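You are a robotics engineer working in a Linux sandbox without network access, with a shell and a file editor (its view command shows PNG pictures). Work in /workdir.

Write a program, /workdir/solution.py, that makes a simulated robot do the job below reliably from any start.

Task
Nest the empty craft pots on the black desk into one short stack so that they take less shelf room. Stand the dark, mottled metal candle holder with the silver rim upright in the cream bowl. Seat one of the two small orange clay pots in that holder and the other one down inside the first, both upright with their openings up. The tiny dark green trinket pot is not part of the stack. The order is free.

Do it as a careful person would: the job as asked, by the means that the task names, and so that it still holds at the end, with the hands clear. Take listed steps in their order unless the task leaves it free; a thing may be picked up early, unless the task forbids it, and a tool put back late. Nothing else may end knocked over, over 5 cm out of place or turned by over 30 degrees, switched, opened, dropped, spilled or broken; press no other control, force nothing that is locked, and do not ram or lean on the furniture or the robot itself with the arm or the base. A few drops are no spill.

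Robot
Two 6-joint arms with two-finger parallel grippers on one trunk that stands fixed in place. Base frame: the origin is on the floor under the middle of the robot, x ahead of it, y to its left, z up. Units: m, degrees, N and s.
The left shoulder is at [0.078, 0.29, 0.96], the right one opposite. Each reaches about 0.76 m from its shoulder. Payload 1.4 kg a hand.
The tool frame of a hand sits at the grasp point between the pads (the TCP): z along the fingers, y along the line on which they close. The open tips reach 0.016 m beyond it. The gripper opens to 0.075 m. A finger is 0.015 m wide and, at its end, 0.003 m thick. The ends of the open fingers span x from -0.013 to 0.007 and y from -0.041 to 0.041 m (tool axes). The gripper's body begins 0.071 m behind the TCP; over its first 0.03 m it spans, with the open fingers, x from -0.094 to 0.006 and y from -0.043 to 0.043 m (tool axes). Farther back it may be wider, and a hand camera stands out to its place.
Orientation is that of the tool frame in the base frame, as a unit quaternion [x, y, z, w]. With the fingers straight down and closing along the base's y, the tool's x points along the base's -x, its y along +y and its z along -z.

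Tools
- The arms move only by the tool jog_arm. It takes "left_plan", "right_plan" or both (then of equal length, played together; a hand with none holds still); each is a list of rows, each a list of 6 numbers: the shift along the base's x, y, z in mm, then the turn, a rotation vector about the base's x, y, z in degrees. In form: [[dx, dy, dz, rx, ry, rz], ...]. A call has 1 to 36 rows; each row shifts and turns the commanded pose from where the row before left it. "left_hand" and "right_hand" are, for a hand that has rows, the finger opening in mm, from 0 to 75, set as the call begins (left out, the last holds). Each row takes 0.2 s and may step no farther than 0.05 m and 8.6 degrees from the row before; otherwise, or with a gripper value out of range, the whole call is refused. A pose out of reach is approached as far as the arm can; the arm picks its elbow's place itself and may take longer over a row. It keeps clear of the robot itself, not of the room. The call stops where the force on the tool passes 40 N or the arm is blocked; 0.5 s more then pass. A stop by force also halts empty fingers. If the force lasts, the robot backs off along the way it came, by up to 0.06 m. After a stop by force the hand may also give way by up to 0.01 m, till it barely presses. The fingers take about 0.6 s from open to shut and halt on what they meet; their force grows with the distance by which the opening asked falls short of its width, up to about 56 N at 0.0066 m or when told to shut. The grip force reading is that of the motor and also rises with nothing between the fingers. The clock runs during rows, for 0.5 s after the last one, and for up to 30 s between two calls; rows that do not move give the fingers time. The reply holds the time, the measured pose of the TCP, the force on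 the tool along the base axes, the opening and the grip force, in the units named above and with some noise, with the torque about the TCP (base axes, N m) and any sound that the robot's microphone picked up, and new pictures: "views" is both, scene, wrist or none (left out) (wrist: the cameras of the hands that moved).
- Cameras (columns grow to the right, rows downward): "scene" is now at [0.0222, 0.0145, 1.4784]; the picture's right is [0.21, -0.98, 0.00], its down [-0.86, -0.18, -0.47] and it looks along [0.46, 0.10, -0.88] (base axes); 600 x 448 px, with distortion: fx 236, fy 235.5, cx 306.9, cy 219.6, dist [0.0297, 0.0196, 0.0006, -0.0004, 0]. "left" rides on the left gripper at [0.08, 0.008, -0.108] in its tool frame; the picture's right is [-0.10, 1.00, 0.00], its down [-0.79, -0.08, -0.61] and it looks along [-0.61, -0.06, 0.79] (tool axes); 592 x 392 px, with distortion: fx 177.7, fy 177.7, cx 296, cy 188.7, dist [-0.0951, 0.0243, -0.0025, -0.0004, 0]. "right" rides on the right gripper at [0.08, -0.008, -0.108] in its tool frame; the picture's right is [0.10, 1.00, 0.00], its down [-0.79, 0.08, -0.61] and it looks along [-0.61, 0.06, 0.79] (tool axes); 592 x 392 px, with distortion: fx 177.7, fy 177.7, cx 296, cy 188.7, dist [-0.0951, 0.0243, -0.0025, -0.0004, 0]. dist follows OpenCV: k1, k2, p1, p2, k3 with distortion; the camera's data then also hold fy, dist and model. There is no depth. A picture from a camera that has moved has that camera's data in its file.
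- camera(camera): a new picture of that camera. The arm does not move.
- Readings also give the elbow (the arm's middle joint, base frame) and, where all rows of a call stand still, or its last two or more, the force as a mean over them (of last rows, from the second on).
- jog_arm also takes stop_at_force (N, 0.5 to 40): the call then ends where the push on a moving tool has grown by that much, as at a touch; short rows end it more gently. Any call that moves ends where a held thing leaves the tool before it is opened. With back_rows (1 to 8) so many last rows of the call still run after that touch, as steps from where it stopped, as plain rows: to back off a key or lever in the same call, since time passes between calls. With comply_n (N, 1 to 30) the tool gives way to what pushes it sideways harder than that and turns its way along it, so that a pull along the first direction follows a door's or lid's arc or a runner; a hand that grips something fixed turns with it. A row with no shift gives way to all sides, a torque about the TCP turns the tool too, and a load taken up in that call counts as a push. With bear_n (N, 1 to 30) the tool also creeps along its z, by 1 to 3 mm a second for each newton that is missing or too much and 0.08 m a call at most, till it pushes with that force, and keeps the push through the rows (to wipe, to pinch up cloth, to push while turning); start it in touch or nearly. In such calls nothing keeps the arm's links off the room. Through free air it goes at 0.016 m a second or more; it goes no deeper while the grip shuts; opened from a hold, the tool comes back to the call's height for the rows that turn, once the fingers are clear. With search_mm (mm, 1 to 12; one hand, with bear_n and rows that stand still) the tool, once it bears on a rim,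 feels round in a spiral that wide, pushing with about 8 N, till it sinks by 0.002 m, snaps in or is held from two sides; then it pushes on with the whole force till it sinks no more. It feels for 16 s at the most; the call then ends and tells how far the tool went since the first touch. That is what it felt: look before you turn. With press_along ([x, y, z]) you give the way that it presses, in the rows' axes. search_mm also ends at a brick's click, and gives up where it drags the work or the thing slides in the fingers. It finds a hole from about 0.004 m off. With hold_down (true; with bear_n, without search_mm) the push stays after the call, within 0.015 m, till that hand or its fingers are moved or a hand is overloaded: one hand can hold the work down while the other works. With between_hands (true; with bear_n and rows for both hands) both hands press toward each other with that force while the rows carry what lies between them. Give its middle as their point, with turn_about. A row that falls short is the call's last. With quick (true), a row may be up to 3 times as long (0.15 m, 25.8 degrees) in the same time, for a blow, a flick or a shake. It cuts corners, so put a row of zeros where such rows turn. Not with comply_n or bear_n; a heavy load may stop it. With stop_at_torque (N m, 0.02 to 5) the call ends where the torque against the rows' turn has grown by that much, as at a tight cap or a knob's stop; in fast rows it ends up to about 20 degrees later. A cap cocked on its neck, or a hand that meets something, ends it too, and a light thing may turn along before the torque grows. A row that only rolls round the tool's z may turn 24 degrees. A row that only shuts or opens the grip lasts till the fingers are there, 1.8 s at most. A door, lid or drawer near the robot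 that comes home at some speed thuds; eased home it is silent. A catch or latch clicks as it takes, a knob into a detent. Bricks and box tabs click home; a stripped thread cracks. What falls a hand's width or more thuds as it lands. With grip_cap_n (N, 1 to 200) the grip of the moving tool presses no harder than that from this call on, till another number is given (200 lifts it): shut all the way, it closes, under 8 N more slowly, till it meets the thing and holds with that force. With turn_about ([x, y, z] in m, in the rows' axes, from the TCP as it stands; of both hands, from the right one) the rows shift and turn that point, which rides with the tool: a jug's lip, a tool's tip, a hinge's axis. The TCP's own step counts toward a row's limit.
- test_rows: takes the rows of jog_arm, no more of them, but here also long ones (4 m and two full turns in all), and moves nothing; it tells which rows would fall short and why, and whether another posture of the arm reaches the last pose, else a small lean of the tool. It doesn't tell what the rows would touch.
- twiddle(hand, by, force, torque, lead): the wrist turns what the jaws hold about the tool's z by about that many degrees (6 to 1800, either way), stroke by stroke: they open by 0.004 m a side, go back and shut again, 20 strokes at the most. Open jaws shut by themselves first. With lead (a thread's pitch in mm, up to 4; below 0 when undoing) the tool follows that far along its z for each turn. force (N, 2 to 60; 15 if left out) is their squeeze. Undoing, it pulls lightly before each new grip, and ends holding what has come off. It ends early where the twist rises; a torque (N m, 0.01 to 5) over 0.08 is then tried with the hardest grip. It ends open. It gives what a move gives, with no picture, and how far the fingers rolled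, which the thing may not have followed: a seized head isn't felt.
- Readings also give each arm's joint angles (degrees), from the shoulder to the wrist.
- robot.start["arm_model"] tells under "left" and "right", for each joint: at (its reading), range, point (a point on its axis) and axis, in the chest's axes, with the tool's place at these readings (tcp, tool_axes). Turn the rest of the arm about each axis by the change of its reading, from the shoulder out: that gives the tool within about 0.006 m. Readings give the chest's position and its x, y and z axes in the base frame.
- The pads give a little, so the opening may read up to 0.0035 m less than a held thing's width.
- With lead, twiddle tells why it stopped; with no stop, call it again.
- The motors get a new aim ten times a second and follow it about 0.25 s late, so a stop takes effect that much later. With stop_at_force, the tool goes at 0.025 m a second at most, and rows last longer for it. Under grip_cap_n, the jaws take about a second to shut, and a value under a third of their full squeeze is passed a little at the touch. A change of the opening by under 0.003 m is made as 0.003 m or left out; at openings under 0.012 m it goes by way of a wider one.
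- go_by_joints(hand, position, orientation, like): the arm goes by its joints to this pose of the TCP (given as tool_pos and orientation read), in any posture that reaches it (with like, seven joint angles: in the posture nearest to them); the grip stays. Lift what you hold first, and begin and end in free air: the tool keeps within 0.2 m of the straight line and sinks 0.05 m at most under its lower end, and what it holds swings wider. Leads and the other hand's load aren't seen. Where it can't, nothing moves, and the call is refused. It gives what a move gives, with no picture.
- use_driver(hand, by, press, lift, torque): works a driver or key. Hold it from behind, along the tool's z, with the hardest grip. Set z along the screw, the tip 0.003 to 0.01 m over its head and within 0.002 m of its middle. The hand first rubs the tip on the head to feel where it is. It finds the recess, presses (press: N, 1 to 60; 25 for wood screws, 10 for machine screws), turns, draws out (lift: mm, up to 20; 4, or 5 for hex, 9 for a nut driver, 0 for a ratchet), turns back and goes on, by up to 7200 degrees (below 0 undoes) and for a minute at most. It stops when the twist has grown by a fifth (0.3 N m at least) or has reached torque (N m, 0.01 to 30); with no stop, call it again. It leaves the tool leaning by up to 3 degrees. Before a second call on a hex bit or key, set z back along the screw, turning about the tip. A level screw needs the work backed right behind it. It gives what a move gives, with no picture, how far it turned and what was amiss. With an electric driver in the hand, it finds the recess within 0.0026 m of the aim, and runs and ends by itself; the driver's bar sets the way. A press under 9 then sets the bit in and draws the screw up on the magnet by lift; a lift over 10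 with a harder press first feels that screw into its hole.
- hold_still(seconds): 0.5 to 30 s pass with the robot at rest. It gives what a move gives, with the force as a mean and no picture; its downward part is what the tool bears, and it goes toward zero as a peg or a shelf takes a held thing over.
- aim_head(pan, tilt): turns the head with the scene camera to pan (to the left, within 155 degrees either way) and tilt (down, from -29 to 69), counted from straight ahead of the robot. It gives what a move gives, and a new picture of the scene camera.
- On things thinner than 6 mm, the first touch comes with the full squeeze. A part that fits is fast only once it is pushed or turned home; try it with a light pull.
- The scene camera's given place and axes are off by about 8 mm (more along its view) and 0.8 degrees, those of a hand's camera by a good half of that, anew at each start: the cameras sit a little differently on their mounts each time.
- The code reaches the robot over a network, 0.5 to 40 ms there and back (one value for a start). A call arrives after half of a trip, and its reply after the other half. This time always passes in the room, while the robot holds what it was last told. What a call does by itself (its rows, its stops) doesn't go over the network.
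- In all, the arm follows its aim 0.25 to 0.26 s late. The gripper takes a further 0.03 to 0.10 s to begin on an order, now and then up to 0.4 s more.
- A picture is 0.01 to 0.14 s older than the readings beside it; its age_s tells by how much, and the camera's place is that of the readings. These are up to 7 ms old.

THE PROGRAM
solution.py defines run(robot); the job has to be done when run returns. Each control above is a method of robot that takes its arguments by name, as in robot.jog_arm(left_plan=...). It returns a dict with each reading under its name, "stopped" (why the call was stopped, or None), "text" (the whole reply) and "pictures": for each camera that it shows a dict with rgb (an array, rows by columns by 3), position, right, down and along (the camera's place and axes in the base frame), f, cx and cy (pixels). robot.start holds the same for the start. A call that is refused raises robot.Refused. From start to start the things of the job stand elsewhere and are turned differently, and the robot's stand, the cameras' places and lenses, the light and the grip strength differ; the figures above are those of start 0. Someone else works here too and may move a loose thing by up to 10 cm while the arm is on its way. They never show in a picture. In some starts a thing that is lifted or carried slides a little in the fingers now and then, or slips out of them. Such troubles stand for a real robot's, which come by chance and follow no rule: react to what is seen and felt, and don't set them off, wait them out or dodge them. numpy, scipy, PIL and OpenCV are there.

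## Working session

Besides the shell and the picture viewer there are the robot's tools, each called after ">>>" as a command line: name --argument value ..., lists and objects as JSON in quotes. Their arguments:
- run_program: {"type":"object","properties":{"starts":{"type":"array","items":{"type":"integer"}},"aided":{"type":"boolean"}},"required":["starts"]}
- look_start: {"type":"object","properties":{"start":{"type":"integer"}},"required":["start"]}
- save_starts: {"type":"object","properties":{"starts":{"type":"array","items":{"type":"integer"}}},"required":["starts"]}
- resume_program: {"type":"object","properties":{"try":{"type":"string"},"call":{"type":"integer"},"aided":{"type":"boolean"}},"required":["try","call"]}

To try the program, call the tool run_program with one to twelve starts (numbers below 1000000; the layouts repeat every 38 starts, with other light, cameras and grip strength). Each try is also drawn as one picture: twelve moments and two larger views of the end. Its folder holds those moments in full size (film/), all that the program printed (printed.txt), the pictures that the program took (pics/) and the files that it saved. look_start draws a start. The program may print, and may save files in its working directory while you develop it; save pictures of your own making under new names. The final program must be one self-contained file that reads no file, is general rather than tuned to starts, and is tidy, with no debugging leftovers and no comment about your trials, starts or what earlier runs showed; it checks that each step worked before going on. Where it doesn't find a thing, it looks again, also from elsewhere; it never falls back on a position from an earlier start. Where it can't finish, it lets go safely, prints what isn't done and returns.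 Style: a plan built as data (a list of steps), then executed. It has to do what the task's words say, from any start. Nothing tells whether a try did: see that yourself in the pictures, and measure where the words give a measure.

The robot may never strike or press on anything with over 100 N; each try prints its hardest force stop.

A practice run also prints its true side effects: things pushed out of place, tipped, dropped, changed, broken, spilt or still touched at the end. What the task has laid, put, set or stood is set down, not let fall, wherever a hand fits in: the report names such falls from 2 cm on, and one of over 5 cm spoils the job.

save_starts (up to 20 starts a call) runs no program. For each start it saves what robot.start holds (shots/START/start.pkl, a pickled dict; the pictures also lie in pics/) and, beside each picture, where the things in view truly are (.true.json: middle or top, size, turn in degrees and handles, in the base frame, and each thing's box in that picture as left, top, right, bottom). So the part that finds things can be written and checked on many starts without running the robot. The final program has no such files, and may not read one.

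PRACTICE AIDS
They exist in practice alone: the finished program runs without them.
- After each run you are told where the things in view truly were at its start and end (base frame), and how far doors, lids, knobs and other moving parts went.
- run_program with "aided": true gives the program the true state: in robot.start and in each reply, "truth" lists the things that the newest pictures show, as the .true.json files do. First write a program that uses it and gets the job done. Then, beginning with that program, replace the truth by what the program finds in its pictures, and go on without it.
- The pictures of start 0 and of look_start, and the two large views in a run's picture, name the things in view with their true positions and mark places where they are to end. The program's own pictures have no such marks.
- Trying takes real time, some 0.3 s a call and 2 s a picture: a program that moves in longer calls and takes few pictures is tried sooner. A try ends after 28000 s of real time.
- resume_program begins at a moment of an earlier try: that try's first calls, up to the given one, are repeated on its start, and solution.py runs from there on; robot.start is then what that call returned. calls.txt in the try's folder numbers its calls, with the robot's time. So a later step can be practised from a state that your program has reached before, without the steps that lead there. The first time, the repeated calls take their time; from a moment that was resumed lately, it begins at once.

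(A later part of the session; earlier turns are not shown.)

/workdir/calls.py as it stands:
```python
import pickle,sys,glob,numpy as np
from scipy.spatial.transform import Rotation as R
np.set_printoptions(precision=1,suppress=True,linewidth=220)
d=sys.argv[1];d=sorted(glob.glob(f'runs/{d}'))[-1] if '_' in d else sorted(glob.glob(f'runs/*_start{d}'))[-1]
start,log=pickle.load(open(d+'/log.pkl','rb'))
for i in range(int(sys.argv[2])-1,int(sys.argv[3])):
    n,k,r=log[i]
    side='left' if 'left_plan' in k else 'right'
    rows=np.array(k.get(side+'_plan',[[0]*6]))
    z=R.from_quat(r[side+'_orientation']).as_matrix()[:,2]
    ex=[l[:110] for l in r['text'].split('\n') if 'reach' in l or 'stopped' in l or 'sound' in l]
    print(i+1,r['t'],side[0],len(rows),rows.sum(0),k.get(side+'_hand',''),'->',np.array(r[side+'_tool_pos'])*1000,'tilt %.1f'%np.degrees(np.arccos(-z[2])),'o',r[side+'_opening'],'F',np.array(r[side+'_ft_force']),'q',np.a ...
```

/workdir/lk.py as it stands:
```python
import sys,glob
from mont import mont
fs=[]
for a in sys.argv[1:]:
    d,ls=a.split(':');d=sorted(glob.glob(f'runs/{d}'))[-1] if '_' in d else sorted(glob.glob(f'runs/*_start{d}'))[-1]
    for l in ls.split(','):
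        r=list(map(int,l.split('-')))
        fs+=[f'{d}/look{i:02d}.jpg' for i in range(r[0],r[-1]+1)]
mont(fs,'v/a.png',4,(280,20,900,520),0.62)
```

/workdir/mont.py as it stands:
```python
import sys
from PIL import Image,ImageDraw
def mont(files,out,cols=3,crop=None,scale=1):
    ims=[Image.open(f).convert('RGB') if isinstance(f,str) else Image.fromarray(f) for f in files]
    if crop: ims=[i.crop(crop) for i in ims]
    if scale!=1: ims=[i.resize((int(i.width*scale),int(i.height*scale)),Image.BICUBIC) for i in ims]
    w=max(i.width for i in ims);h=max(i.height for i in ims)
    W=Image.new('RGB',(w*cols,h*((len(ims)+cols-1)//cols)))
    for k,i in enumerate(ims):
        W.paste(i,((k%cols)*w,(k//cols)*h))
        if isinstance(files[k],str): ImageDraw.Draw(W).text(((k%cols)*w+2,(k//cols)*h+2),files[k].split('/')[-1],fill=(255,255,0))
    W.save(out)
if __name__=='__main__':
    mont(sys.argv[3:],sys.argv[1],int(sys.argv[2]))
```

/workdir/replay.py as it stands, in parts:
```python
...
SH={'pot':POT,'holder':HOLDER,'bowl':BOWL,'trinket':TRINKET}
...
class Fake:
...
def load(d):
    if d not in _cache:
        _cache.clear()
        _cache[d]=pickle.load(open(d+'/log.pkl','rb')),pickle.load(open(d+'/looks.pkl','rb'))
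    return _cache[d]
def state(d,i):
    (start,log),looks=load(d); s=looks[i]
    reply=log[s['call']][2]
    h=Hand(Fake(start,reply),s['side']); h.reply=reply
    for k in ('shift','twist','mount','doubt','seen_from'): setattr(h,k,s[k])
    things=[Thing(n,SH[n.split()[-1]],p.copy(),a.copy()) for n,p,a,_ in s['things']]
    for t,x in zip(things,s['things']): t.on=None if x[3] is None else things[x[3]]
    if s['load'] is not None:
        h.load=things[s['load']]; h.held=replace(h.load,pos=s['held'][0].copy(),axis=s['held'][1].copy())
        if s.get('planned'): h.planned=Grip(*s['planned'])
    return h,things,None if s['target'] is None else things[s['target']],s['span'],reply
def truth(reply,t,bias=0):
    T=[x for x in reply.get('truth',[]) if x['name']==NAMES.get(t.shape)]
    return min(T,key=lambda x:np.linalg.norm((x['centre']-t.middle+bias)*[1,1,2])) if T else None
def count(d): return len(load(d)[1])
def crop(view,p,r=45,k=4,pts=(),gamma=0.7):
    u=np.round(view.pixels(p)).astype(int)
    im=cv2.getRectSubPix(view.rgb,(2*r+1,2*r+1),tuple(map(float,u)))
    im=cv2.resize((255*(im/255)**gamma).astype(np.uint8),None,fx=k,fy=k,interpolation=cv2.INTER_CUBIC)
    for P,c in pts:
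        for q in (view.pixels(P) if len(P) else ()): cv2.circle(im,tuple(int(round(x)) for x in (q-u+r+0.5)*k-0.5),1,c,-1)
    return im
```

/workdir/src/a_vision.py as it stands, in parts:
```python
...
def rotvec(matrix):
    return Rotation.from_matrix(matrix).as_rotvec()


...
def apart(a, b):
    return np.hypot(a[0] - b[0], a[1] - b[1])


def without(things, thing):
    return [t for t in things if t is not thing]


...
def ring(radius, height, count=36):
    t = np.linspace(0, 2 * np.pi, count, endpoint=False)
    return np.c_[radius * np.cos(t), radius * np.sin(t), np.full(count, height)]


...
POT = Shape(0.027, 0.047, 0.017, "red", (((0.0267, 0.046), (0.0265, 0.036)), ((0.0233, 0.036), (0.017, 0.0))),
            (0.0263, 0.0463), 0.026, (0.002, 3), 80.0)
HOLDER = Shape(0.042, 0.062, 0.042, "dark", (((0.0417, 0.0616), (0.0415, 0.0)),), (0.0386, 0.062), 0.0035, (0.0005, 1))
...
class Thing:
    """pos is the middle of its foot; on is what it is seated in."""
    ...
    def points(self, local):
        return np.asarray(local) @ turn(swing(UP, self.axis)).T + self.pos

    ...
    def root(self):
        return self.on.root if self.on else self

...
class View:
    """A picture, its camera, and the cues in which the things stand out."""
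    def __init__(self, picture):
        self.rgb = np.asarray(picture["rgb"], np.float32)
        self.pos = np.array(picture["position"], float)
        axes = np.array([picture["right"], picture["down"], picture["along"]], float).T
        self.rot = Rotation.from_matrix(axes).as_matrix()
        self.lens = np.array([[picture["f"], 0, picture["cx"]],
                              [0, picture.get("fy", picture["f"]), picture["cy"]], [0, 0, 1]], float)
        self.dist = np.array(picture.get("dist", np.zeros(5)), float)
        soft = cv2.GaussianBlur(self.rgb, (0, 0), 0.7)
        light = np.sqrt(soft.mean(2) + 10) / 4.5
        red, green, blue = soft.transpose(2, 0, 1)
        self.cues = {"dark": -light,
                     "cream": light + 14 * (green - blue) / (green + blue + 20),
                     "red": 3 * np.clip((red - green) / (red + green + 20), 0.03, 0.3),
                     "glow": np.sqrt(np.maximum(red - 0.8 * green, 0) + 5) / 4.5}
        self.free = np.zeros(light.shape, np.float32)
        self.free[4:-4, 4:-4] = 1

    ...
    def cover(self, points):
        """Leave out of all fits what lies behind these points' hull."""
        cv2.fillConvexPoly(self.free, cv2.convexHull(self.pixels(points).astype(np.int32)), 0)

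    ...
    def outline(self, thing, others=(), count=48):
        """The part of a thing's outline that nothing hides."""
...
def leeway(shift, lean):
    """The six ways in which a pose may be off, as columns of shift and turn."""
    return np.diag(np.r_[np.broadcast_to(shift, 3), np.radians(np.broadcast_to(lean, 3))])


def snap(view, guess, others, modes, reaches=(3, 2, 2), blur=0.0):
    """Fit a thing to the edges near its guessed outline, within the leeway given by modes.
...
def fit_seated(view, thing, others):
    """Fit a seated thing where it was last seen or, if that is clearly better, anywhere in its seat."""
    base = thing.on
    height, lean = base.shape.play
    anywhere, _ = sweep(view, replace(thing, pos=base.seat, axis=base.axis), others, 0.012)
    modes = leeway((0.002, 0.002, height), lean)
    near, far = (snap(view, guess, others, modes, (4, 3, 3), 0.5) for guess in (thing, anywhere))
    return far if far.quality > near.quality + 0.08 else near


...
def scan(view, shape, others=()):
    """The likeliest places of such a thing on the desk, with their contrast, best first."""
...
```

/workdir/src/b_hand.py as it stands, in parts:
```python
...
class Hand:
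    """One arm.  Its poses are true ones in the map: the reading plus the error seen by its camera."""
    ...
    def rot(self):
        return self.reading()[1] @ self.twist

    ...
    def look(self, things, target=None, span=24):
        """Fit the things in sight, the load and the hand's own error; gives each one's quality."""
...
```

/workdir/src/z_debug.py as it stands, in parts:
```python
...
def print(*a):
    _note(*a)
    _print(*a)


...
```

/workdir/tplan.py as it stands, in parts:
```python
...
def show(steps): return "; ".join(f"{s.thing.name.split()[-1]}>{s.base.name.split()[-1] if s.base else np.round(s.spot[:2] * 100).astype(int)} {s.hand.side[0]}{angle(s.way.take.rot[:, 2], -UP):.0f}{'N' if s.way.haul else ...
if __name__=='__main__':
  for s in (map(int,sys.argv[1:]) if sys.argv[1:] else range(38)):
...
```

```bash
cd /workdir && python3 lk.py 015_start51:22-25,33-36,39,44; python3 calls.py 015_start51 154 169 | cut -c1-170; python3 - <<'E'
import pickle
s,log=pickle.load(open('runs/015_start51/log.pkl','rb'))
for i in range(153,170):
    r=log[i][2]
    print(i+1,[(t['centre'],t.get('tilt')) for t in r.get('truth',[]) if 'clay' in t['name'] or 'holder' in t['name']])
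E
```

```text
154 270.5 l 1 [0. 0. 0. 0. 0. 0.]  -> [367.1  77.3 870.7] tilt 12.7 o 0.0498 F [ 2.9 -4.2 -0.9] q [25.3 98.  44.3 87.2] []
155 272.1 l 4 [  5.8  -3.6 -24.8  -3.3  -5.8   0.4]  -> [372.2  72.9 848. ] tilt 19.2 o 0.0495 F [ 3.7 -2.6 -0.7] q [ 23.2 107.3  30.5  87.3] []
156 273.0 l 2 [-1.3  1.9 -5.1  0.4 -0.1  0.4]  -> [370.4  75.6 843.1] tilt 19.1 o 0.0495 F [ 3.4 -3.  -0.1] q [ 23.1 108.6  29.3  87.8] []
157 273.7 l 1 [0. 0. 0. 0. 0. 0.]  -> [370.3  75.6 843.1] tilt 19.1 o 0.0495 F [ 3.2 -2.  -1.5] q [ 23.1 108.6  29.3  87.8] []
158 275.1 l 3 [ 0.8 -2.  -6.6  2.7 -0.8 -0.3]  -> [371.5  74.8 841. ] tilt 18.9 o 0.0495 F [-1.1  2.1  0.6] q [ 23.6 108.4  29.1  90.8] []
159 276.0 l 2 [-0.  -1.6 -4.8  0.5  0.7 -0.3]  -> [372.1  74.3 835.6] tilt 18.1 o 0.0495 F [-3.1  3.1  0. ] q [ 24.9 107.7  29.3  90.8] []
160 276.9 l 2 [-0.6 -1.1  0.1  0.   0.2 -0.1]  -> [371.8  73.8 835.6] tilt 18.1 o 0.0495 F [-2.7  2.6 -0.3] q [ 24.9 107.7  29.3  90.8] []
161 278.2 l 4 [  0.   0. -15.   0.   0.   0.]  -> [378.   68.8 831.7] tilt 19.7 o 0.0495 F [ 0.7 -0.4  4.3] q [ 25.6 107.9  26.7  90.9] []
162 279.1 l 2 [-5.8  3.8 -9.8  0.9  1.4 -0. ]  -> [377.5  68.4 831.1] tilt 19.7 o 0.0495 F [-0.7  2.2  8. ] q [ 25.7 108.   26.6  91.3] []
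163 280.1 l 2 [-5.4  4.2 -9.3  0.6  1.6 -0.1]  -> [377.8  69.1 830.3] tilt 19.7 o 0.0495 F [-2.3  1.2 12. ] q [ 25.8 108.   26.6  91.1] []
164 281.4 l 4 [  0.   0. -14.   0.   0.   0.]  -> [378.4  68.8 829.3] tilt 19.8 o 0.0495 F [-4.2  3.4 21. ] q [ 26.  108.   26.4  91.1] []
165 282.3 l 2 [ 0.  0. -3.  0.  0.  0.]  -> [379.   69.2 829. ] tilt 19.8 o 0.0495 F [-6.6  3.7 22.6] q [ 26.  108.   26.2  91.1] []
166 283.7 l 2 [0. 0. 5. 0. 0. 0.]  -> [378.8  69.1 816.5] tilt 19.3 o 0.0471 F [ 0.7  0.  13.1] q [ 27.8 108.6  24.4  91. ] []
167 284.4 l 1 [0. 0. 0. 0. 0. 0.]  -> [378.9  69.1 816.5] tilt 19.3 o 0.0471 F [ 1.1 -0.2 11.5] q [ 27.8 108.6  24.4  91. ] []
168 286.2 l 4 [0. 0. 0. 0. 0. 0.] 57.1 -> [381.1  67.6 816.4] tilt 20.2 o 0.0567 F [-1.7  2.4 11.9] q [ 27.7 108.8  23.3  91.2] []
169 289.5 l 14 [ 0.   0.  82.7 -0.  -0.  -0. ]  -> [360.8  81.8 864. ] tilt 13.7 o 0.057 F [ 0.9 -0.3 -2.7] q [ 23.1 102.8  40.5  90.8] []
154 [([0.371, 0.081, 0.771], 0), ([0.367, 0.078, 0.851], 1), ([0.368, 0.08, 0.767], 0)]
155 [([0.371, 0.081, 0.771], 0), ([0.374, 0.073, 0.828], 8), ([0.368, 0.08, 0.767], 0)]
156 [([0.371, 0.081, 0.771], 0), ([0.372, 0.075, 0.824], 8), ([0.368, 0.08, 0.767], 0)]
157 [([0.371, 0.081, 0.771], 0), ([0.372, 0.075, 0.824], 8), ([0.368, 0.08, 0.767], 0)]
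158 [([0.371, 0.081, 0.771], 0), ([0.375, 0.077, 0.822], 8), ([0.368, 0.08, 0.767], 0)]
159 [([0.371, 0.081, 0.771], 0), ([0.375, 0.076, 0.817], 7), ([0.368, 0.08, 0.767], 0)]
160 [([0.371, 0.081, 0.771], 0), ([0.375, 0.076, 0.817], 7), ([0.368, 0.08, 0.767], 0)]
161 [([0.371, 0.081, 0.771], 0), ([0.382, 0.07, 0.813], 9), ([0.371, 0.078, 0.769], 8)]
162 [([0.371, 0.081, 0.771], 0), ([0.382, 0.07, 0.813], 9), ([0.371, 0.078, 0.769], 8)]
163 [([0.371, 0.081, 0.771], 0), ([0.382, 0.07, 0.813], 9), ([0.371, 0.078, 0.769], 8)]
164 [([0.371, 0.081, 0.771], 0), ([0.382, 0.07, 0.813], 9), ([0.371, 0.077, 0.769], 9)]
165 [([0.372, 0.081, 0.771], 0), ([0.383, 0.07, 0.813], 10), ([0.371, 0.077, 0.769], 10)]
166 [([0.367, 0.081, 0.771], 0), ([0.378, 0.072, 0.801], 2), ([0.36, 0.084, 0.772], 44)]
167 [([0.367, 0.081, 0.771], 0), ([0.378, 0.072, 0.801], 2), ([0.36, 0.084, 0.772], 44)]
168 [([0.369, 0.078, 0.773], 3), ([0.38, 0.068, 0.803], 5), ([0.361, 0.081, 0.774], 46)]
169 [([0.368, 0.078, 0.771], 0), ([0.379, 0.07, 0.802], 3), ([0.36, 0.081, 0.772], 44)]
170 [([0.368, 0.078, 0.771], 0), ([0.379, 0.07, 0.802], 3), ([0.36, 0.081, 0.772], 44)]
```

View /workdir/v/a.png

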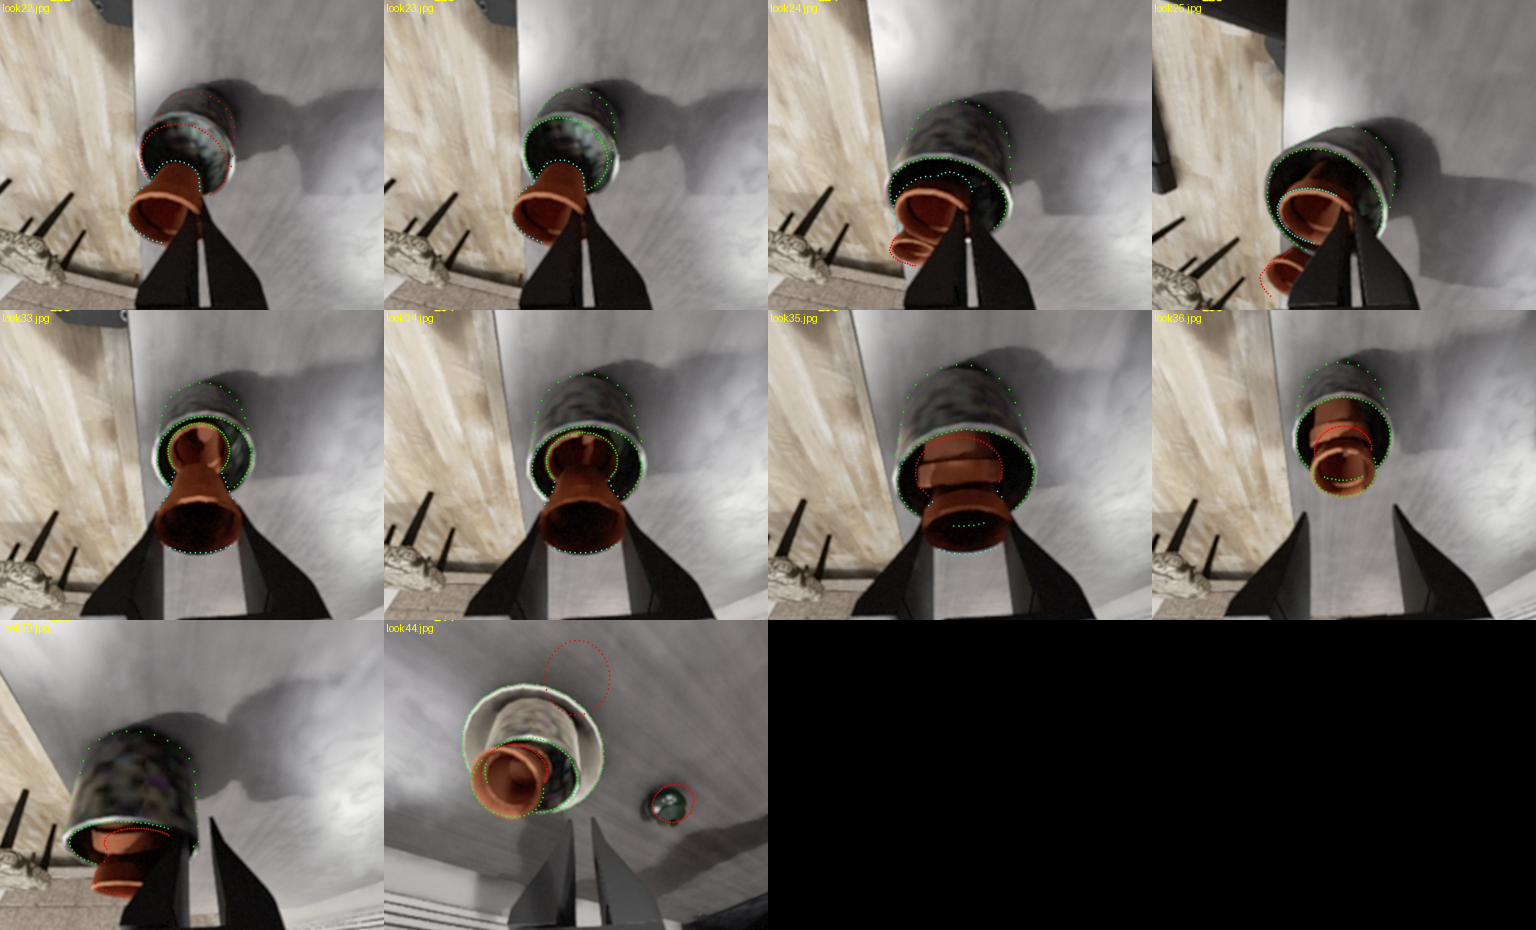

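```bash
cd /workdir && cat > t27.py <<'E'
from replay import *
d='runs/'+sys.argv[1];ims=[]
for i in map(int,sys.argv[2:]):
    h,things,target,span,reply=state(d,i)
    b=h.held and (h.held.pos*1000,h.held.axis*57.3);tw=np.degrees(rotvec(h.twist));sh=h.shift*1000
    seen=h.look(things,target,span)
    print(i,'sh',sh,h.shift*1000,'tw',tw,np.degrees(rotvec(h.twist)),'held',*b,'->',h.held.pos*1000,h.held.axis*57.3,[round(q,2) for q in seen.values()])
    pts=[(t.points(h.view.outline(t,without(things,t)).points),(0,255,255) if t is h.load else (0,255,0)) for t in things if len(h.view.outline(t,without(things,t)).points)]
    old=replace(h.load,pos=h.pos+h.rot@b[0]/1000,axis=h.rot@b[1]/57.3)
    p2=[(old.points(h.view.outline(old,without(things,h.load)).points),(255,255,0))]
    ims.append(np.vstack([crop(h.view,h.load.pos,62,3,pts,0.6),crop(h.view,h.load.pos,62,3,p2,0.6)]))
cv2.imwrite('v/a.png',np.hstack(ims)[...,::-1])
E
python3 t27.py 015_start51 32 33 34 24
```

```text
32 sh [ 4.9 15.7  2.4] [ 4.9 15.7  2.4] tw [-2.3 -0.8  4. ] [-2.3 -0.8  4. ] held [ 8.4 -0.  45.2] [-11.9   0.  -56. ] -> [ 8.4  0.9 47.2] [-12.8  -0.6 -55.9] [1.0]
33 sh [ 4.9 15.7  2.4] [ 4.4 15.8  3.3] tw [-2.3 -0.8  4. ] [-1.2 -1.7  4. ] held [ 8.4  0.9 47.2] [-12.8  -0.6 -55.9] -> [17.7  1.8 38.2] [-20.   -1.2 -53.7] [0.83, 0.93, 1.0]
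34 sh [ 4.4 15.8  3.3] [ 4.7 16.1  2.9] tw [-1.2 -1.7  4. ] [-0.6 -1.9  3.4] held [17.7  1.8 38.2] [-20.   -1.2 -53.7] -> [17.9  1.  37.7] [-19.4   0.8 -53.9] [0.82, 0.83, 0.96]
24 sh [ 3.8 27.4 13.4] [ 4.4 24.   3.2] tw [-0.5 -1.8  5.1] [-1.3 -1.4  5.3] held [  4.4 -14.7  51.4] [-14.7  -8.9 -54.7] -> [ -7.5 -11.2  48.7] [  7.  -14.7 -54.9] [0.75, 0.61]
```

View /workdir/v/a.png

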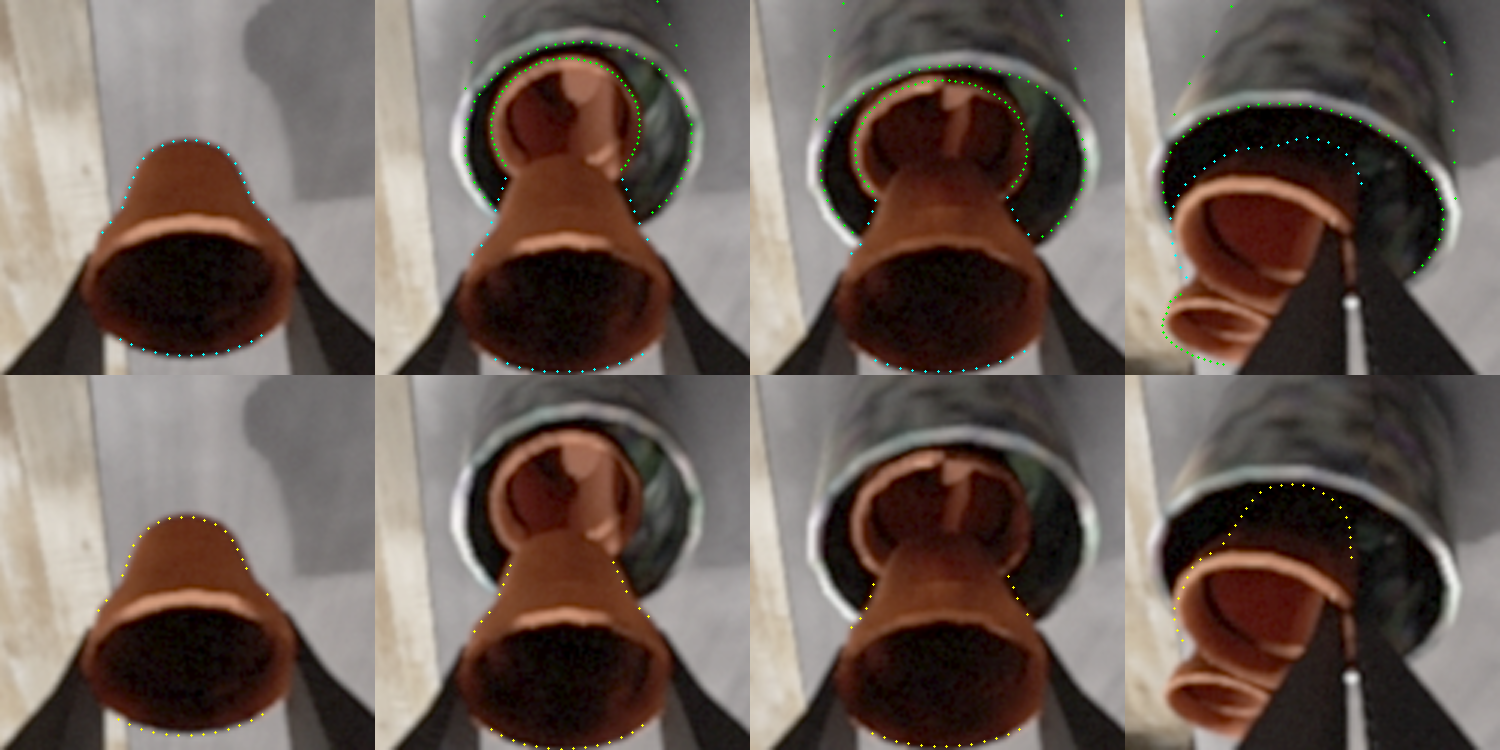

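```bash
cd /workdir && cat > chain.py <<'E'
import pickle,glob,sys,os,numpy as np
from replay import *
# cache of carry sequences
def build(pats):
    seqs=[]
    for d in sorted(sum((glob.glob('runs/'+p) for p in pats),[])):
        if not os.path.exists(d+'/looks.pkl'): continue
        (start,log),looks=load(d);prev=None
        st={k:start[k] for k in start if k not in('pictures','truth','text')}
        for i,s in enumerate(looks):
            if s['load'] is None: prev=None; continue
            r=log[s['call']][2]
            r={k:v for k,v in r.items() if k!='text'};r['text']=''
            if prev!=(s['load'],s['side']): seqs.append((d[5:],st,[]))
            prev=(s['load'],s['side']);seqs[-1][2].append((i,s,r))
    pickle.dump(seqs,open('chain.pkl','wb'));print(len(seqs))
def play(seq):
    d,start,items=seq;out=[]
    for n,(i,s,r) in enumerate(items):
        if n==0:
            h=Hand(Fake(start,r),s['side'])
            for k in ('shift','twist','mount','doubt','seen_from'): setattr(h,k,s[k])
            things=[Thing(a,SH[a.split()[-1]],p.copy(),x.copy()) for a,p,x,_ in s['things']]
            for t,x in zip(things,s['things']): t.on=None if x[3] is None else things[x[3]]
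            h.load=things[s['load']]; h.held=replace(h.load,pos=s['held'][0].copy(),axis=s['held'][1].copy())
        h.robot.r=h.reply=r
        target=None if s['target'] is None else things[s['target']]
        seen=h.look(things,target,s['span'])
        if not h.holds: break
        if target and target.root in seen or (target and target in seen):
            L=h.load;bias=h.shift*0
            tb=truth(r,target.root)
            if not tb: continue
            bias=tb['centre']-target.root.middle
            tl,tt=truth(r,L,bias),truth(r,target,bias)
            if not tl or not tt or 'tilt' not in tl: continue
            e=((L.middle-tl['centre'])-(target.middle-tt['centre']))*1000
            out.append((d,i,L.name+'>'+target.name,s['span'],e,L.tilt,tl['tilt'],seen.get(L,0)))
    return out
def report(res,verbose=False):
    for kind in ('pot>holder','pot>pot','holder>bowl'):
        for spans in ((12,),(8,)):
            R=[x for x in res if x[2]==kind and x[3] in spans]
            xy=np.array([np.hypot(*x[4][:2]) for x in R]);z=np.array([abs(x[4][2]) for x in R]);t=np.array([abs(x[5]-x[6]) for x in R]);q=np.array([x[7] for x in R])
            f=lambda a:f"{a.mean():.1f}/{np.percentile(a,90):.1f}/{a.max():.1f}"
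            print(f"  {kind:12s}{spans} n={len(R)} xy {f(xy)} z {f(z)} tilt {f(t)} q {np.sort(q)[:4].round(2).tolist()}")
            if verbose:
                for x in R:
                    if np.hypot(*x[4][:2])>5 or abs(x[5]-x[6])>7 or abs(x[4][2])>5: print('     ',x[0],x[1],x[4],round(x[5]),x[6],round(x[7],2))
if __name__=='__main__':
    if sys.argv[1]=='build': build(sys.argv[2:]); sys.exit()
    from multiprocessing import Pool
    seqs=pickle.load(open('chain.pkl','rb'))
    for v in sys.argv[1:]:
        verbose=v.endswith('+');v=v.rstrip('+')
        if v!='0': exec(open(f'var/{v}.py').read())
        def job(k): return play(seqs[k])
        with Pool(2) as p: res=sum(p.map(job,range(len(seqs))),[])
        print(v);report(res,verbose)
E
mkdir -p var; python3 chain.py build '012_*' '015_*'; ls -la chain.pkl; time OMP_NUM_THREADS=1 OPENBLAS_NUM_THREADS=1 python3 chain.py 0+
```

```text
89
-rw-r--r-- 1 agent agent 253578312 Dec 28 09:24 chain.pkl
0
  pot>holder  (12,) n=24 xy 2.1/2.9/10.0 z 1.6/3.3/7.4 tilt 3.4/8.9/17.2 q [0.48, 0.59, 0.6, 0.61]
      012_start18 15 [ 2.5 -0.9 -2.3] 11 2 0.74
      012_start19 24 [10.   1.2 -5.3] 14 2 0.88
      012_start29 13 [-1.3 -2.3 -1.4] 9 1 0.73
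      015_start12 30 [ 2.8  0.9 -1.9] 15 6 0.83
      015_start51 24 [ 1.  -0.3  7.4] 22 5 0.61
  pot>holder  (8,) n=24 xy 2.6/4.0/8.7 z 1.4/3.6/7.8 tilt 1.8/4.5/12.1 q [0.14, 0.85, 0.86, 0.87]
      012_start18 16 [ 5.2 -1.5 -4.6] 4 11 0.86
      012_start19 25 [ 8.6  0.8 -7.8] 2 14 0.85
  pot>pot     (12,) n=24 xy 3.6/7.6/11.0 z 1.6/2.9/3.6 tilt 1.9/3.4/8.2 q [0.62, 0.67, 0.68, 0.72]
      012_start18 79 [-1.9 -1.1  1.8] 8 16 0.76
      012_start26 21 [-5.6 -5.5  3. ] 4 1 0.96
      012_start26 23 [-4.5 -5.6  2.3] 3 6 0.96
      012_start3 35 [-10.2   3.9   0.7] 0 1 0.76
      015_start17 21 [-3.6 -5.3  2.9] 1 3 0.94
      015_start35 22 [ 5.2 -2.2 -0.8] 1 0 0.85
      015_start51 34 [-5.4  6.7  3.3] 3 8 0.83
      015_start71 58 [ 5.1  0.8 -1.9] 0 2 0.75
  pot>pot     (8,) n=23 xy 3.1/5.5/8.1 z 1.8/3.4/5.2 tilt 1.2/2.3/4.8 q [0.12, 0.19, 0.77, 0.78]
      012_start26 22 [-5.9 -5.5  5.2] 4 9 0.78
      015_start12 39 [ 3.3  4.1 -1. ] 1 1 1.0
      015_start41 31 [ 4.7 -3.  -3.2] 0 1 1.0
      015_start48 33 [ 5.1  0.5 -0.9] 2 1 0.89
      015_start51 35 [-3.9  6.4  3.4] 1 2 0.12
  holder>bowl (12,) n=22 xy 1.6/3.3/3.7 z 1.8/2.8/6.7 tilt 1.1/2.1/6.3 q [0.63, 0.63, 0.74, 0.74]
      015_start51 42 [1.6 3.4 6.7] 3 9 0.63
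  holder>bowl (8,) n=22 xy 1.8/3.7/5.4 z 1.4/2.1/5.3 tilt 1.7/3.1/6.6 q [0.31, 0.52, 0.62, 0.67]
      012_start26 32 [ 4.7 -2.6 -1.4] 2 1 0.9
      015_start17 30 [ 4.9  1.7 -0.4] 2 1 0.81
      015_start51 43 [-0.1  3.8  5.3] 0 7 0.78
real	0m30.610s
user	0m51.928s
sys	0m3.500s
```

```bash
cd /workdir && mk(){ cat > var/$1.py <<E
if '_init0' not in globals(): _init0=View.__init__
def _init(self,p):
    _init0(self,p);s=cv2.GaussianBlur(self.rgb,(0,0),0.7);R,G,B=s.transpose(2,0,1)
    k=np.median((R[::4,::4]+5)/(G[::4,::4]+5))
    wide=lambda a,sg:cv2.GaussianBlur(a,(0,0),sg)
    self.cues['red']=($2).astype(np.float32)
View.__init__=_init
E
}
mk a "3*np.clip((R-G)/(wide(R+G,5)+20),0.03,0.45)"
mk b "np.maximum(R-k*G,0)/45"
mk c "3*np.clip((R-k*G)/(wide(R+G,5)+20),0.0,0.45)"
mk d "3*np.clip((R-G)/(R+G+20),0.03,0.5)"
mk e "3*np.clip((R-k*G)/(wide(R,4)*1.5+30),0.0,0.6)"
export OMP_NUM_THREADS=1 OPENBLAS_NUM_THREADS=1; python3 chain.py a b c d e | grep -v "holder>bowl"
```

```text
a
  pot>holder  (12,) n=24 xy 1.5/3.4/4.3 z 1.0/1.7/4.9 tilt 2.6/3.8/16.1 q [0.59, 0.63, 0.66, 0.68]
  pot>holder  (8,) n=24 xy 2.0/3.5/4.7 z 1.1/2.2/5.0 tilt 1.1/1.9/3.0 q [0.05, 0.8, 0.93, 0.95]
  pot>pot     (12,) n=24 xy 2.6/5.2/11.4 z 1.3/2.3/4.1 tilt 1.1/2.7/3.2 q [0.74, 0.88, 0.9, 0.9]
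  pot>pot     (8,) n=23 xy 2.9/5.5/14.5 z 1.9/3.0/4.8 tilt 1.2/1.8/6.8 q [0.33, 0.39, 0.62, 0.67]
b
  pot>holder  (12,) n=24 xy 1.4/3.1/4.1 z 1.2/2.4/6.1 tilt 1.5/2.7/3.8 q [0.24, 0.54, 0.54, 0.6]
  pot>holder  (8,) n=24 xy 2.1/3.8/5.3 z 0.9/2.0/2.1 tilt 1.1/2.0/3.3 q [0.88, 0.91, 0.96, 0.96]
  pot>pot     (12,) n=24 xy 2.2/4.2/12.3 z 0.9/1.6/2.5 tilt 0.9/2.1/2.5 q [0.83, 0.9, 0.91, 0.91]
  pot>pot     (8,) n=23 xy 2.7/4.1/12.2 z 1.4/2.3/2.8 tilt 1.0/1.4/7.0 q [0.13, 0.35, 0.39, 0.67]
c
  pot>holder  (12,) n=24 xy 1.3/3.0/3.8 z 1.0/1.7/4.7 tilt 1.3/2.6/3.1 q [0.59, 0.62, 0.66, 0.68]
  pot>holder  (8,) n=24 xy 2.0/3.2/4.1 z 0.9/2.2/2.6 tilt 1.1/2.1/2.9 q [0.18, 0.83, 0.9, 0.95]
  pot>pot     (12,) n=24 xy 2.4/5.3/11.2 z 1.1/2.0/3.7 tilt 1.1/2.6/3.3 q [0.75, 0.9, 0.91, 0.93]
  pot>pot     (8,) n=23 xy 2.7/4.8/14.0 z 1.6/2.8/4.4 tilt 1.1/1.6/6.8 q [0.21, 0.53, 0.67, 0.77]
d
  pot>holder  (12,) n=24 xy 2.2/3.5/7.3 z 1.6/3.1/4.3 tilt 4.2/12.3/18.8 q [0.12, 0.58, 0.59, 0.61]
  pot>holder  (8,) n=24 xy 2.8/5.4/6.8 z 1.5/4.0/5.0 tilt 1.7/3.8/5.9 q [0.0, 0.16, 0.85, 0.86]
  pot>pot     (12,) n=24 xy 3.2/5.4/6.7 z 1.6/3.3/4.4 tilt 1.4/2.6/8.1 q [0.64, 0.69, 0.72, 0.73]
  pot>pot     (8,) n=23 xy 3.3/5.5/7.4 z 1.9/3.8/4.1 tilt 1.2/1.7/6.7 q [0.06, 0.27, 0.83, 0.85]
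e
  pot>holder  (12,) n=24 xy 1.4/3.1/3.7 z 1.0/1.8/4.7 tilt 1.5/3.5/4.3 q [0.6, 0.61, 0.65, 0.65]
  pot>holder  (8,) n=24 xy 2.0/3.2/4.0 z 1.0/2.0/6.0 tilt 1.5/2.4/10.9 q [0.62, 0.73, 0.85, 0.95]
  pot>pot     (12,) n=24 xy 2.2/4.6/11.5 z 1.0/2.0/2.9 tilt 1.3/3.0/4.5 q [0.83, 0.93, 0.93, 0.94]
  pot>pot     (8,) n=23 xy 2.5/4.2/12.5 z 1.5/2.7/3.0 tilt 1.1/3.2/5.0 q [0.27, 0.5, 0.54, 0.69]
```

```bash
cd /workdir && export OMP_NUM_THREADS=1 OPENBLAS_NUM_THREADS=1; python3 chain.py b+ | sed -n '/pot>pot/,$p' | head -14; grep -E "^L3[2-7]" runs/012_start3/notes.txt | sed -e 's/ sh=.*tw=\[[^]]*\]//' -e 's/  */ /g' | cut -c1-200; python3 t27.py 012_start3 34 35 36 | cut -c1-200
```

```text
  pot>pot     (12,) n=24 xy 2.2/4.2/12.3 z 0.9/1.6/2.5 tilt 0.9/2.1/2.5 q [0.83, 0.9, 0.91, 0.91]
      012_start3 35 [-11.3   4.8   0.5] 1 1 0.83
      015_start35 22 [ 5.2 -2.3 -1.2] 1 0 0.92
  pot>pot     (8,) n=23 xy 2.7/4.1/12.2 z 1.4/2.3/2.8 tilt 1.0/1.4/7.0 q [0.13, 0.35, 0.39, 0.67]
      012_start18 80 [ 8.6  8.6 -2.3] 13 6 0.13
  holder>bowl (12,) n=22 xy 1.6/3.3/3.7 z 1.8/2.8/6.7 tilt 1.1/2.1/6.3 q [0.63, 0.63, 0.74, 0.74]
      015_start51 42 [1.6 3.4 6.7] 3 9 0.63
  holder>bowl (8,) n=22 xy 1.8/3.7/5.4 z 1.4/2.1/5.3 tilt 1.7/3.1/6.6 q [0.31, 0.52, 0.62, 0.67]
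      012_start26 32 [ 4.7 -2.6 -1.4] 2 1 0.9
      015_start17 30 [ 4.9  1.7 -0.4] 2 1 0.81
      015_start51 43 [-0.1  3.8  5.3] 0 7 0.78
L32 c177 l z=0.782 o=75.0 miss=[-1 1 0] | pot q0.77 [686 155 0] 0d e[-21 14 0] 0d n2
L33 c184 l z=0.854 o=52.2 miss=[0 0 5] | pot* q0.95 [689 154 79] 1d e[-19 13 2] 0d n2
L34 c186 l z=0.862 o=52.2 miss=[-4 -2 -5] | holder q0.84 [442 0 0] 0d e[-14 12 0] 0d | pot q0.91 [441 4 4] 3d e[-14 12 1] 0d | pot* q0.98 [445 1 87] 1d e[-14 11 1] 1d n4
L35 c190 l z=0.840 o=52.2 miss=[ 0 -1 -1] | holder q0.68 [443 1 0] 0d e[-13 13 0] 0d | pot q0.00 [441 5 4] 3d e[-14 13 1] 0d | pot* q0.76 [442 5 64] 1d e[-12 12 0] 1d n3
L36 c205 l z=0.806 o=52.2 miss=[-2 3 0] | holder q0.87 [445 0 0] 0d e[-11 12 0] 0d | pot q0.00 [444 5 4] 3d e[-11 14 0] 1d | pot* q0.94 [444 2 31] 1d e[-10 11 1] 1d n3
L37 c209 l z=0.882 o=62.4 miss=[-1 0 1] | holder q0.93 [441 4 0] 0d e[-14 13 0] 0d | pot q0.00 [440 9 4] 3d e[-15 16 1] 0d | pot q0.94 [440 9 31] 2d e[-15 15 0] 1d n3
34 sh [-27.5  14.7  12.6] [-22.   11.8  12.6] tw [-0.2 -2.7  1.1] [ 1.  -3.   1.7] held [26.9  1.  24.1] [-48.6  -1.7 -30.3] -> [26.9  1.  24.1] [-48.6  -1.7 -30.3] [0.98, 0.85, 0.98, 1.0]
35 sh [-21.4  11.9  12.6] [-19.9  12.1  11.6] tw [ 1.  -2.9  1.8] [ 1.4 -3.3  1.7] held [26.9  1.  24.1] [-48.6  -1.7 -30.3] -> [26.9  1.  24.1] [-48.6  -1.7 -30.3] [0.97, 0.7, 0.76]
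36 sh [-19.5  11.8  11.6] [-18.2  11.5  12.5] tw [ 1.3 -3.3  1.7] [ 1.4 -3.   2.1] held [26.9  1.  24.1] [-48.6  -1.7 -30.3] -> [26.9  1.  24.1] [-48.6  -1.7 -30.3] [0.87, 0.89, 0.94]
```

View /workdir/v/a.png

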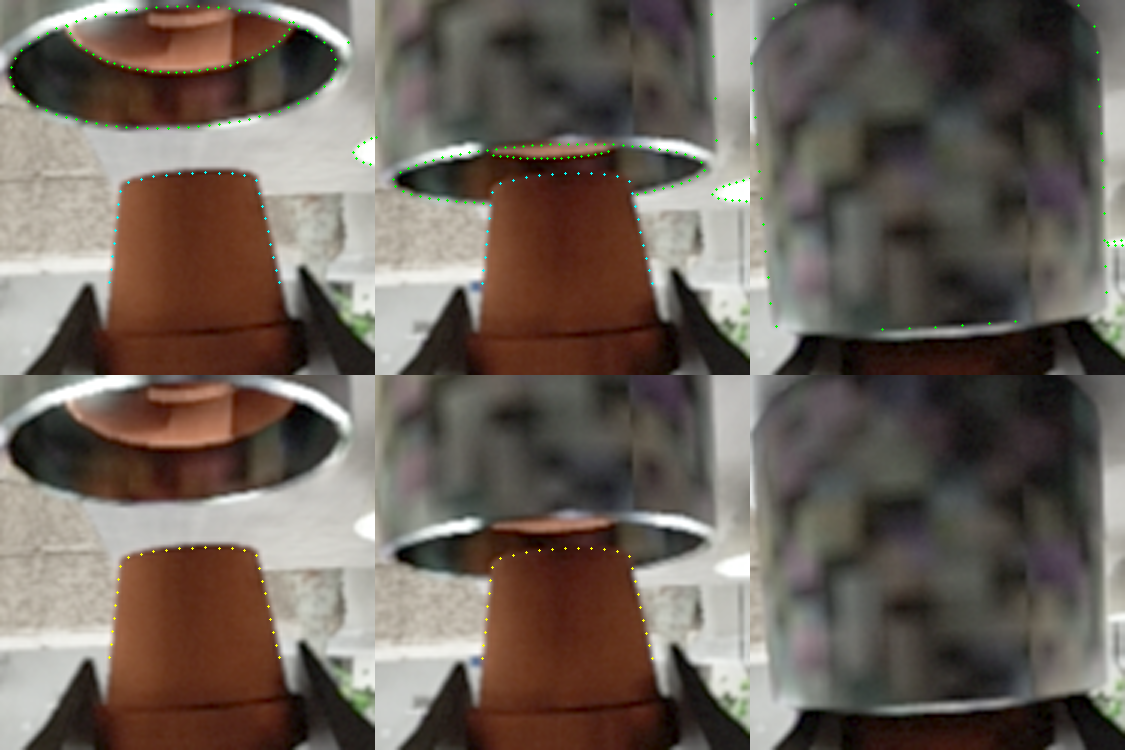

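```bash
cd /workdir && export OMP_NUM_THREADS=1 OPENBLAS_NUM_THREADS=1; sed -i 's/    return far if far.quality > near.quality + 0.08 else near/    return far if far.quality > near.quality + 0.08 and far.share > 0.5 else near/' src/a_vision.py; python3 chain.py b+ c+ | grep -A3 "pot>pot" | grep -v bowl
cat > t28.py <<'E'
from replay import *
np.set_printoptions(precision=2,suppress=True,linewidth=220)
H=pickle.load(open('heads.pkl','rb'))
items=[]
for (f,i),(pic,truth_) in H.items():
    P=[np.array(t['centre']) for t in truth_ if 'clay' in t['name']];Hh=[np.array(t['centre']) for t in truth_ if 'holder' in t['name']]
    if Hh: items.append((pic,[p for p in P if apart(p,Hh[0])>0.05],Hh[0]))
def job(k):
    pic,P,h=items[k];v=View(pic)
    hs=[t for t,x in scan(v,HOLDER) if apart(t.pos,h)<0.05]
    if not hs: return [],0
    v.cover(hs[0].points(np.vstack([ring(HOLDER.radius, z) for z in (0, 0.08)])))
    sc=scan(v,POT,hs[:1])
    return [max([x for t,x in sc if apart(t.pos,p)<0.04]+[0]) for p in P],max([x for t,x in sc if all(apart(t.pos,p)>=0.04 for p in P)])
from multiprocessing import Pool
for n in sys.argv[1:]:
    if n!='0': exec(open(f'var/{n}.py').read())
    with Pool(2) as p: R=p.map(job,range(len(items)))
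    print(n,'true',np.sort(sum((r[0] for r in R),[]))[:8],'false',np.sort([r[1] for r in R])[-6:])
E
python3 t28.py 0 b c e
```

```text
  pot>pot     (12,) n=24 xy 2.2/4.2/12.3 z 0.9/1.6/2.5 tilt 0.9/2.1/2.5 q [0.83, 0.9, 0.91, 0.91]
      012_start3 35 [-11.3   4.8   0.5] 1 1 0.83
      015_start35 22 [ 5.2 -2.3 -1.2] 1 0 0.92
  pot>pot     (8,) n=23 xy 2.7/4.1/12.2 z 1.4/2.3/2.8 tilt 1.0/1.4/7.0 q [0.13, 0.35, 0.39, 0.67]
      012_start18 80 [ 8.6  8.6 -2.3] 13 6 0.13
      015_start51 42 [1.6 3.4 6.7] 3 9 0.63
--
  pot>pot     (12,) n=24 xy 2.4/5.3/11.2 z 1.1/2.0/3.7 tilt 1.1/2.6/3.3 q [0.75, 0.9, 0.91, 0.93]
      012_start17 29 [-4.8 -1.6  1.9] 3 0 0.97
      012_start3 35 [-10.5   3.9   0.5] 1 1 0.96
      015_start12 38 [ 3.5  4.2 -3.7] 2 1 0.9
--
  pot>pot     (8,) n=23 xy 2.7/4.8/14.0 z 1.6/2.8/4.4 tilt 1.1/1.6/6.8 q [0.21, 0.53, 0.67, 0.77]
      012_start18 80 [10.   9.8 -4.4] 13 6 0.67
      015_start12 39 [ 4.9  5.9 -3.7] 2 1 0.9
0 true [0.89 0.9  0.98 0.99 0.99 0.99 1.   1.  ] false [0.43 0.44 0.45 0.46 0.47 0.49]
b true [0.97 0.98 0.98 0.98 0.99 0.99 0.99 0.99] false [0.53 0.53 0.53 0.54 0.54 0.55]
c true [0.94 0.95 0.97 0.98 0.99 0.99 0.99 0.99] false [0.38 0.38 0.38 0.38 0.4  0.41]
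e true [0.94 0.95 0.99 0.99 0.99 0.99 1.   1.  ] false [0.41 0.42 0.42 0.42 0.43 0.46]
```

```bash
cd /workdir && cat > t29.py <<'E'
from chain import *
exec(open('var/c.py').read())
seqs=pickle.load(open('chain.pkl','rb'))
lk=Hand.look
def look(self,things,target=None,span=24):
    seen=lk(self,things,target,span)
    print(span,self.shift*1000,[(t.name,round(seen.get(t,0),2),(t.middle-truth(self.reply,t,self.shift*[-1,-1,0])['centre'])*1000) for t in things[1:4]])
    return seen
Hand.look=look
for s in seqs:
    if s[0]==sys.argv[1] and any(i==int(sys.argv[2]) for i,_,_ in s[2]): play(s)
E
python3 t29.py 012_start3 35
```

```text
20 [-27.5  14.8  12.5] [('holder', 0, array([-19.1,  10.5,   0. ])), ('pot', 0, array([-18.8,   8.7,   0.9])), ('pot', 0.82, array([-19.1,  12.6,   1.8]))]
28 [-21.8  11.9  12.5] [('holder', 0.85, array([-14.3,  11.7,   0. ])), ('pot', 1.0, array([-15.1,  12.4,   0.9])), ('pot', 0.95, array([-14.5,  10.9,   1. ]))]
12 [-23.2  12.7  13.7] [('holder', 0.46, array([-4.8,  8. ,  0. ])), ('pot', 0, array([-5.6,  8.7,  0.9])), ('pot', 0.96, array([-16.1,  12.6,   1.4]))]
8 [-20.8  11.4  12.6] [('holder', 0.87, array([-13.7,  12.1,   0. ])), ('pot', 0, array([-14.5,  14.8,  -0.1])), ('pot', 0.53, array([-13.2,  11.3,   0.4]))]
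```

```bash
cd /workdir && export OMP_NUM_THREADS=1 OPENBLAS_NUM_THREADS=1; python3 - <<'E'
def sub(f,a,b,n=1):
    s=open(f).read(); assert s.count(a)>=1,(f,a); assert n==0 or s.count(a)==n,(a,s.count(a)); open(f,'w').write(s.replace(a,b))
A='src/a_vision.py'
sub(A,'''        self.cues = {"dark": -light,
                     "cream": light + 14 * (green - blue) / (green + blue + 20),
                     "red": 3 * np.clip((red - green) / (red + green + 20), 0.03, 0.3),
''','''        cast, around = np.median((red + 5) / (green + 5)), cv2.GaussianBlur(red + green, (0, 0), 5)
        self.cues = {"dark": -light,
                     "cream": light + 14 * (green - blue) / (green + blue + 20),
                     "red": 3 * np.clip((red - cast * green) / (around + 20), 0, 0.45),
''')
E
cat > var/s.py <<'E'
if '_spot' not in globals(): _spot=spot
def spot(view, guess, others, span):
    near = snap(view, guess, others, leeway(0.005, 2), (3, 2, 2))
    if near.quality > 0.8: return near
    far=_spot(view,guess,others,span)
    return far if far.quality > near.quality + 0.1 else near
E
python3 chain.py 0 s+; sed -i "/var\/c.py/s/c.py/s.py/" t29.py; python3 t29.py 012_start3 35
```

```text
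0
  pot>holder  (12,) n=24 xy 1.3/3.0/3.8 z 1.0/1.6/4.7 tilt 1.3/2.5/3.1 q [0.62, 0.62, 0.66, 0.66]
  pot>holder  (8,) n=24 xy 2.0/3.2/4.1 z 0.9/2.1/2.6 tilt 1.1/2.1/2.8 q [0.14, 0.82, 0.9, 0.95]
  pot>pot     (12,) n=24 xy 2.4/5.3/11.3 z 1.1/2.0/3.7 tilt 1.1/2.7/3.3 q [0.75, 0.9, 0.91, 0.93]
  pot>pot     (8,) n=23 xy 2.7/4.8/14.0 z 1.6/2.8/4.3 tilt 1.1/1.5/6.7 q [0.2, 0.53, 0.67, 0.69]
  holder>bowl (12,) n=22 xy 1.6/3.3/3.7 z 1.8/2.8/6.7 tilt 1.1/2.1/6.3 q [0.63, 0.63, 0.74, 0.74]
  holder>bowl (8,) n=22 xy 1.8/3.7/5.4 z 1.4/2.1/5.3 tilt 1.7/3.1/6.6 q [0.31, 0.52, 0.62, 0.67]
s
  pot>holder  (12,) n=24 xy 1.3/3.0/3.8 z 1.0/1.6/4.7 tilt 1.3/2.5/3.1 q [0.62, 0.62, 0.66, 0.66]
  pot>holder  (8,) n=24 xy 2.0/3.2/4.1 z 0.9/2.1/2.6 tilt 1.1/2.1/2.8 q [0.14, 0.82, 0.9, 0.95]
  pot>pot     (12,) n=24 xy 2.4/5.3/11.3 z 1.1/2.0/3.7 tilt 1.1/2.7/3.3 q [0.75, 0.9, 0.91, 0.93]
      012_start17 29 [-4.8 -1.6  1.9] 3 0 0.97
      012_start3 35 [-10.6   4.    0.5] 1 1 0.96
      015_start12 38 [ 3.5  4.2 -3.7] 2 1 0.9
      015_start35 22 [ 4.8 -2.3 -1.7] 3 0 0.93
  pot>pot     (8,) n=23 xy 2.7/4.8/14.0 z 1.6/2.8/4.3 tilt 1.1/1.5/6.7 q [0.2, 0.53, 0.67, 0.69]
      012_start18 80 [ 9.9  9.8 -4.3] 13 6 0.67
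      015_start12 39 [ 4.9  5.9 -3.7] 2 1 0.9
  holder>bowl (12,) n=22 xy 1.6/3.3/3.7 z 1.8/2.8/6.7 tilt 1.1/2.1/6.3 q [0.63, 0.63, 0.74, 0.74]
      015_start51 42 [1.6 3.4 6.7] 3 9 0.63
  holder>bowl (8,) n=22 xy 1.8/3.7/5.4 z 1.4/2.1/5.3 tilt 1.7/3.1/6.6 q [0.31, 0.52, 0.62, 0.67]
      012_start26 32 [ 4.7 -2.6 -1.4] 2 1 0.9
      015_start17 30 [ 4.9  1.7 -0.4] 2 1 0.81
      015_start51 43 [-0.1  3.8  5.3] 0 7 0.78
20 [-27.5  14.8  12.5] [('holder', 0, array([-19.1,  10.5,   0. ])), ('pot', 0, array([-18.8,   8.7,   0.9])), ('pot', 0.82, array([-19.1,  12.6,   1.8]))]
28 [-21.8  11.9  12.5] [('holder', 0.85, array([-14.3,  11.7,   0. ])), ('pot', 1.0, array([-15.1,  12.4,   0.9])), ('pot', 0.95, array([-14.5,  10.9,   1. ]))]
12 [-23.2  12.7  13.7] [('holder', 0.46, array([-4.8,  8. ,  0. ])), ('pot', 0, array([-5.6,  8.7,  0.9])), ('pot', 0.96, array([-16.2,  12.7,   1.4]))]
8 [-20.8  11.4  12.6] [('holder', 0.87, array([-13.7,  12.1,   0. ])), ('pot', 0, array([-14.5,  14.8,  -0.1])), ('pot', 0.53, array([-13.2,  11.4,   0.4]))]
```

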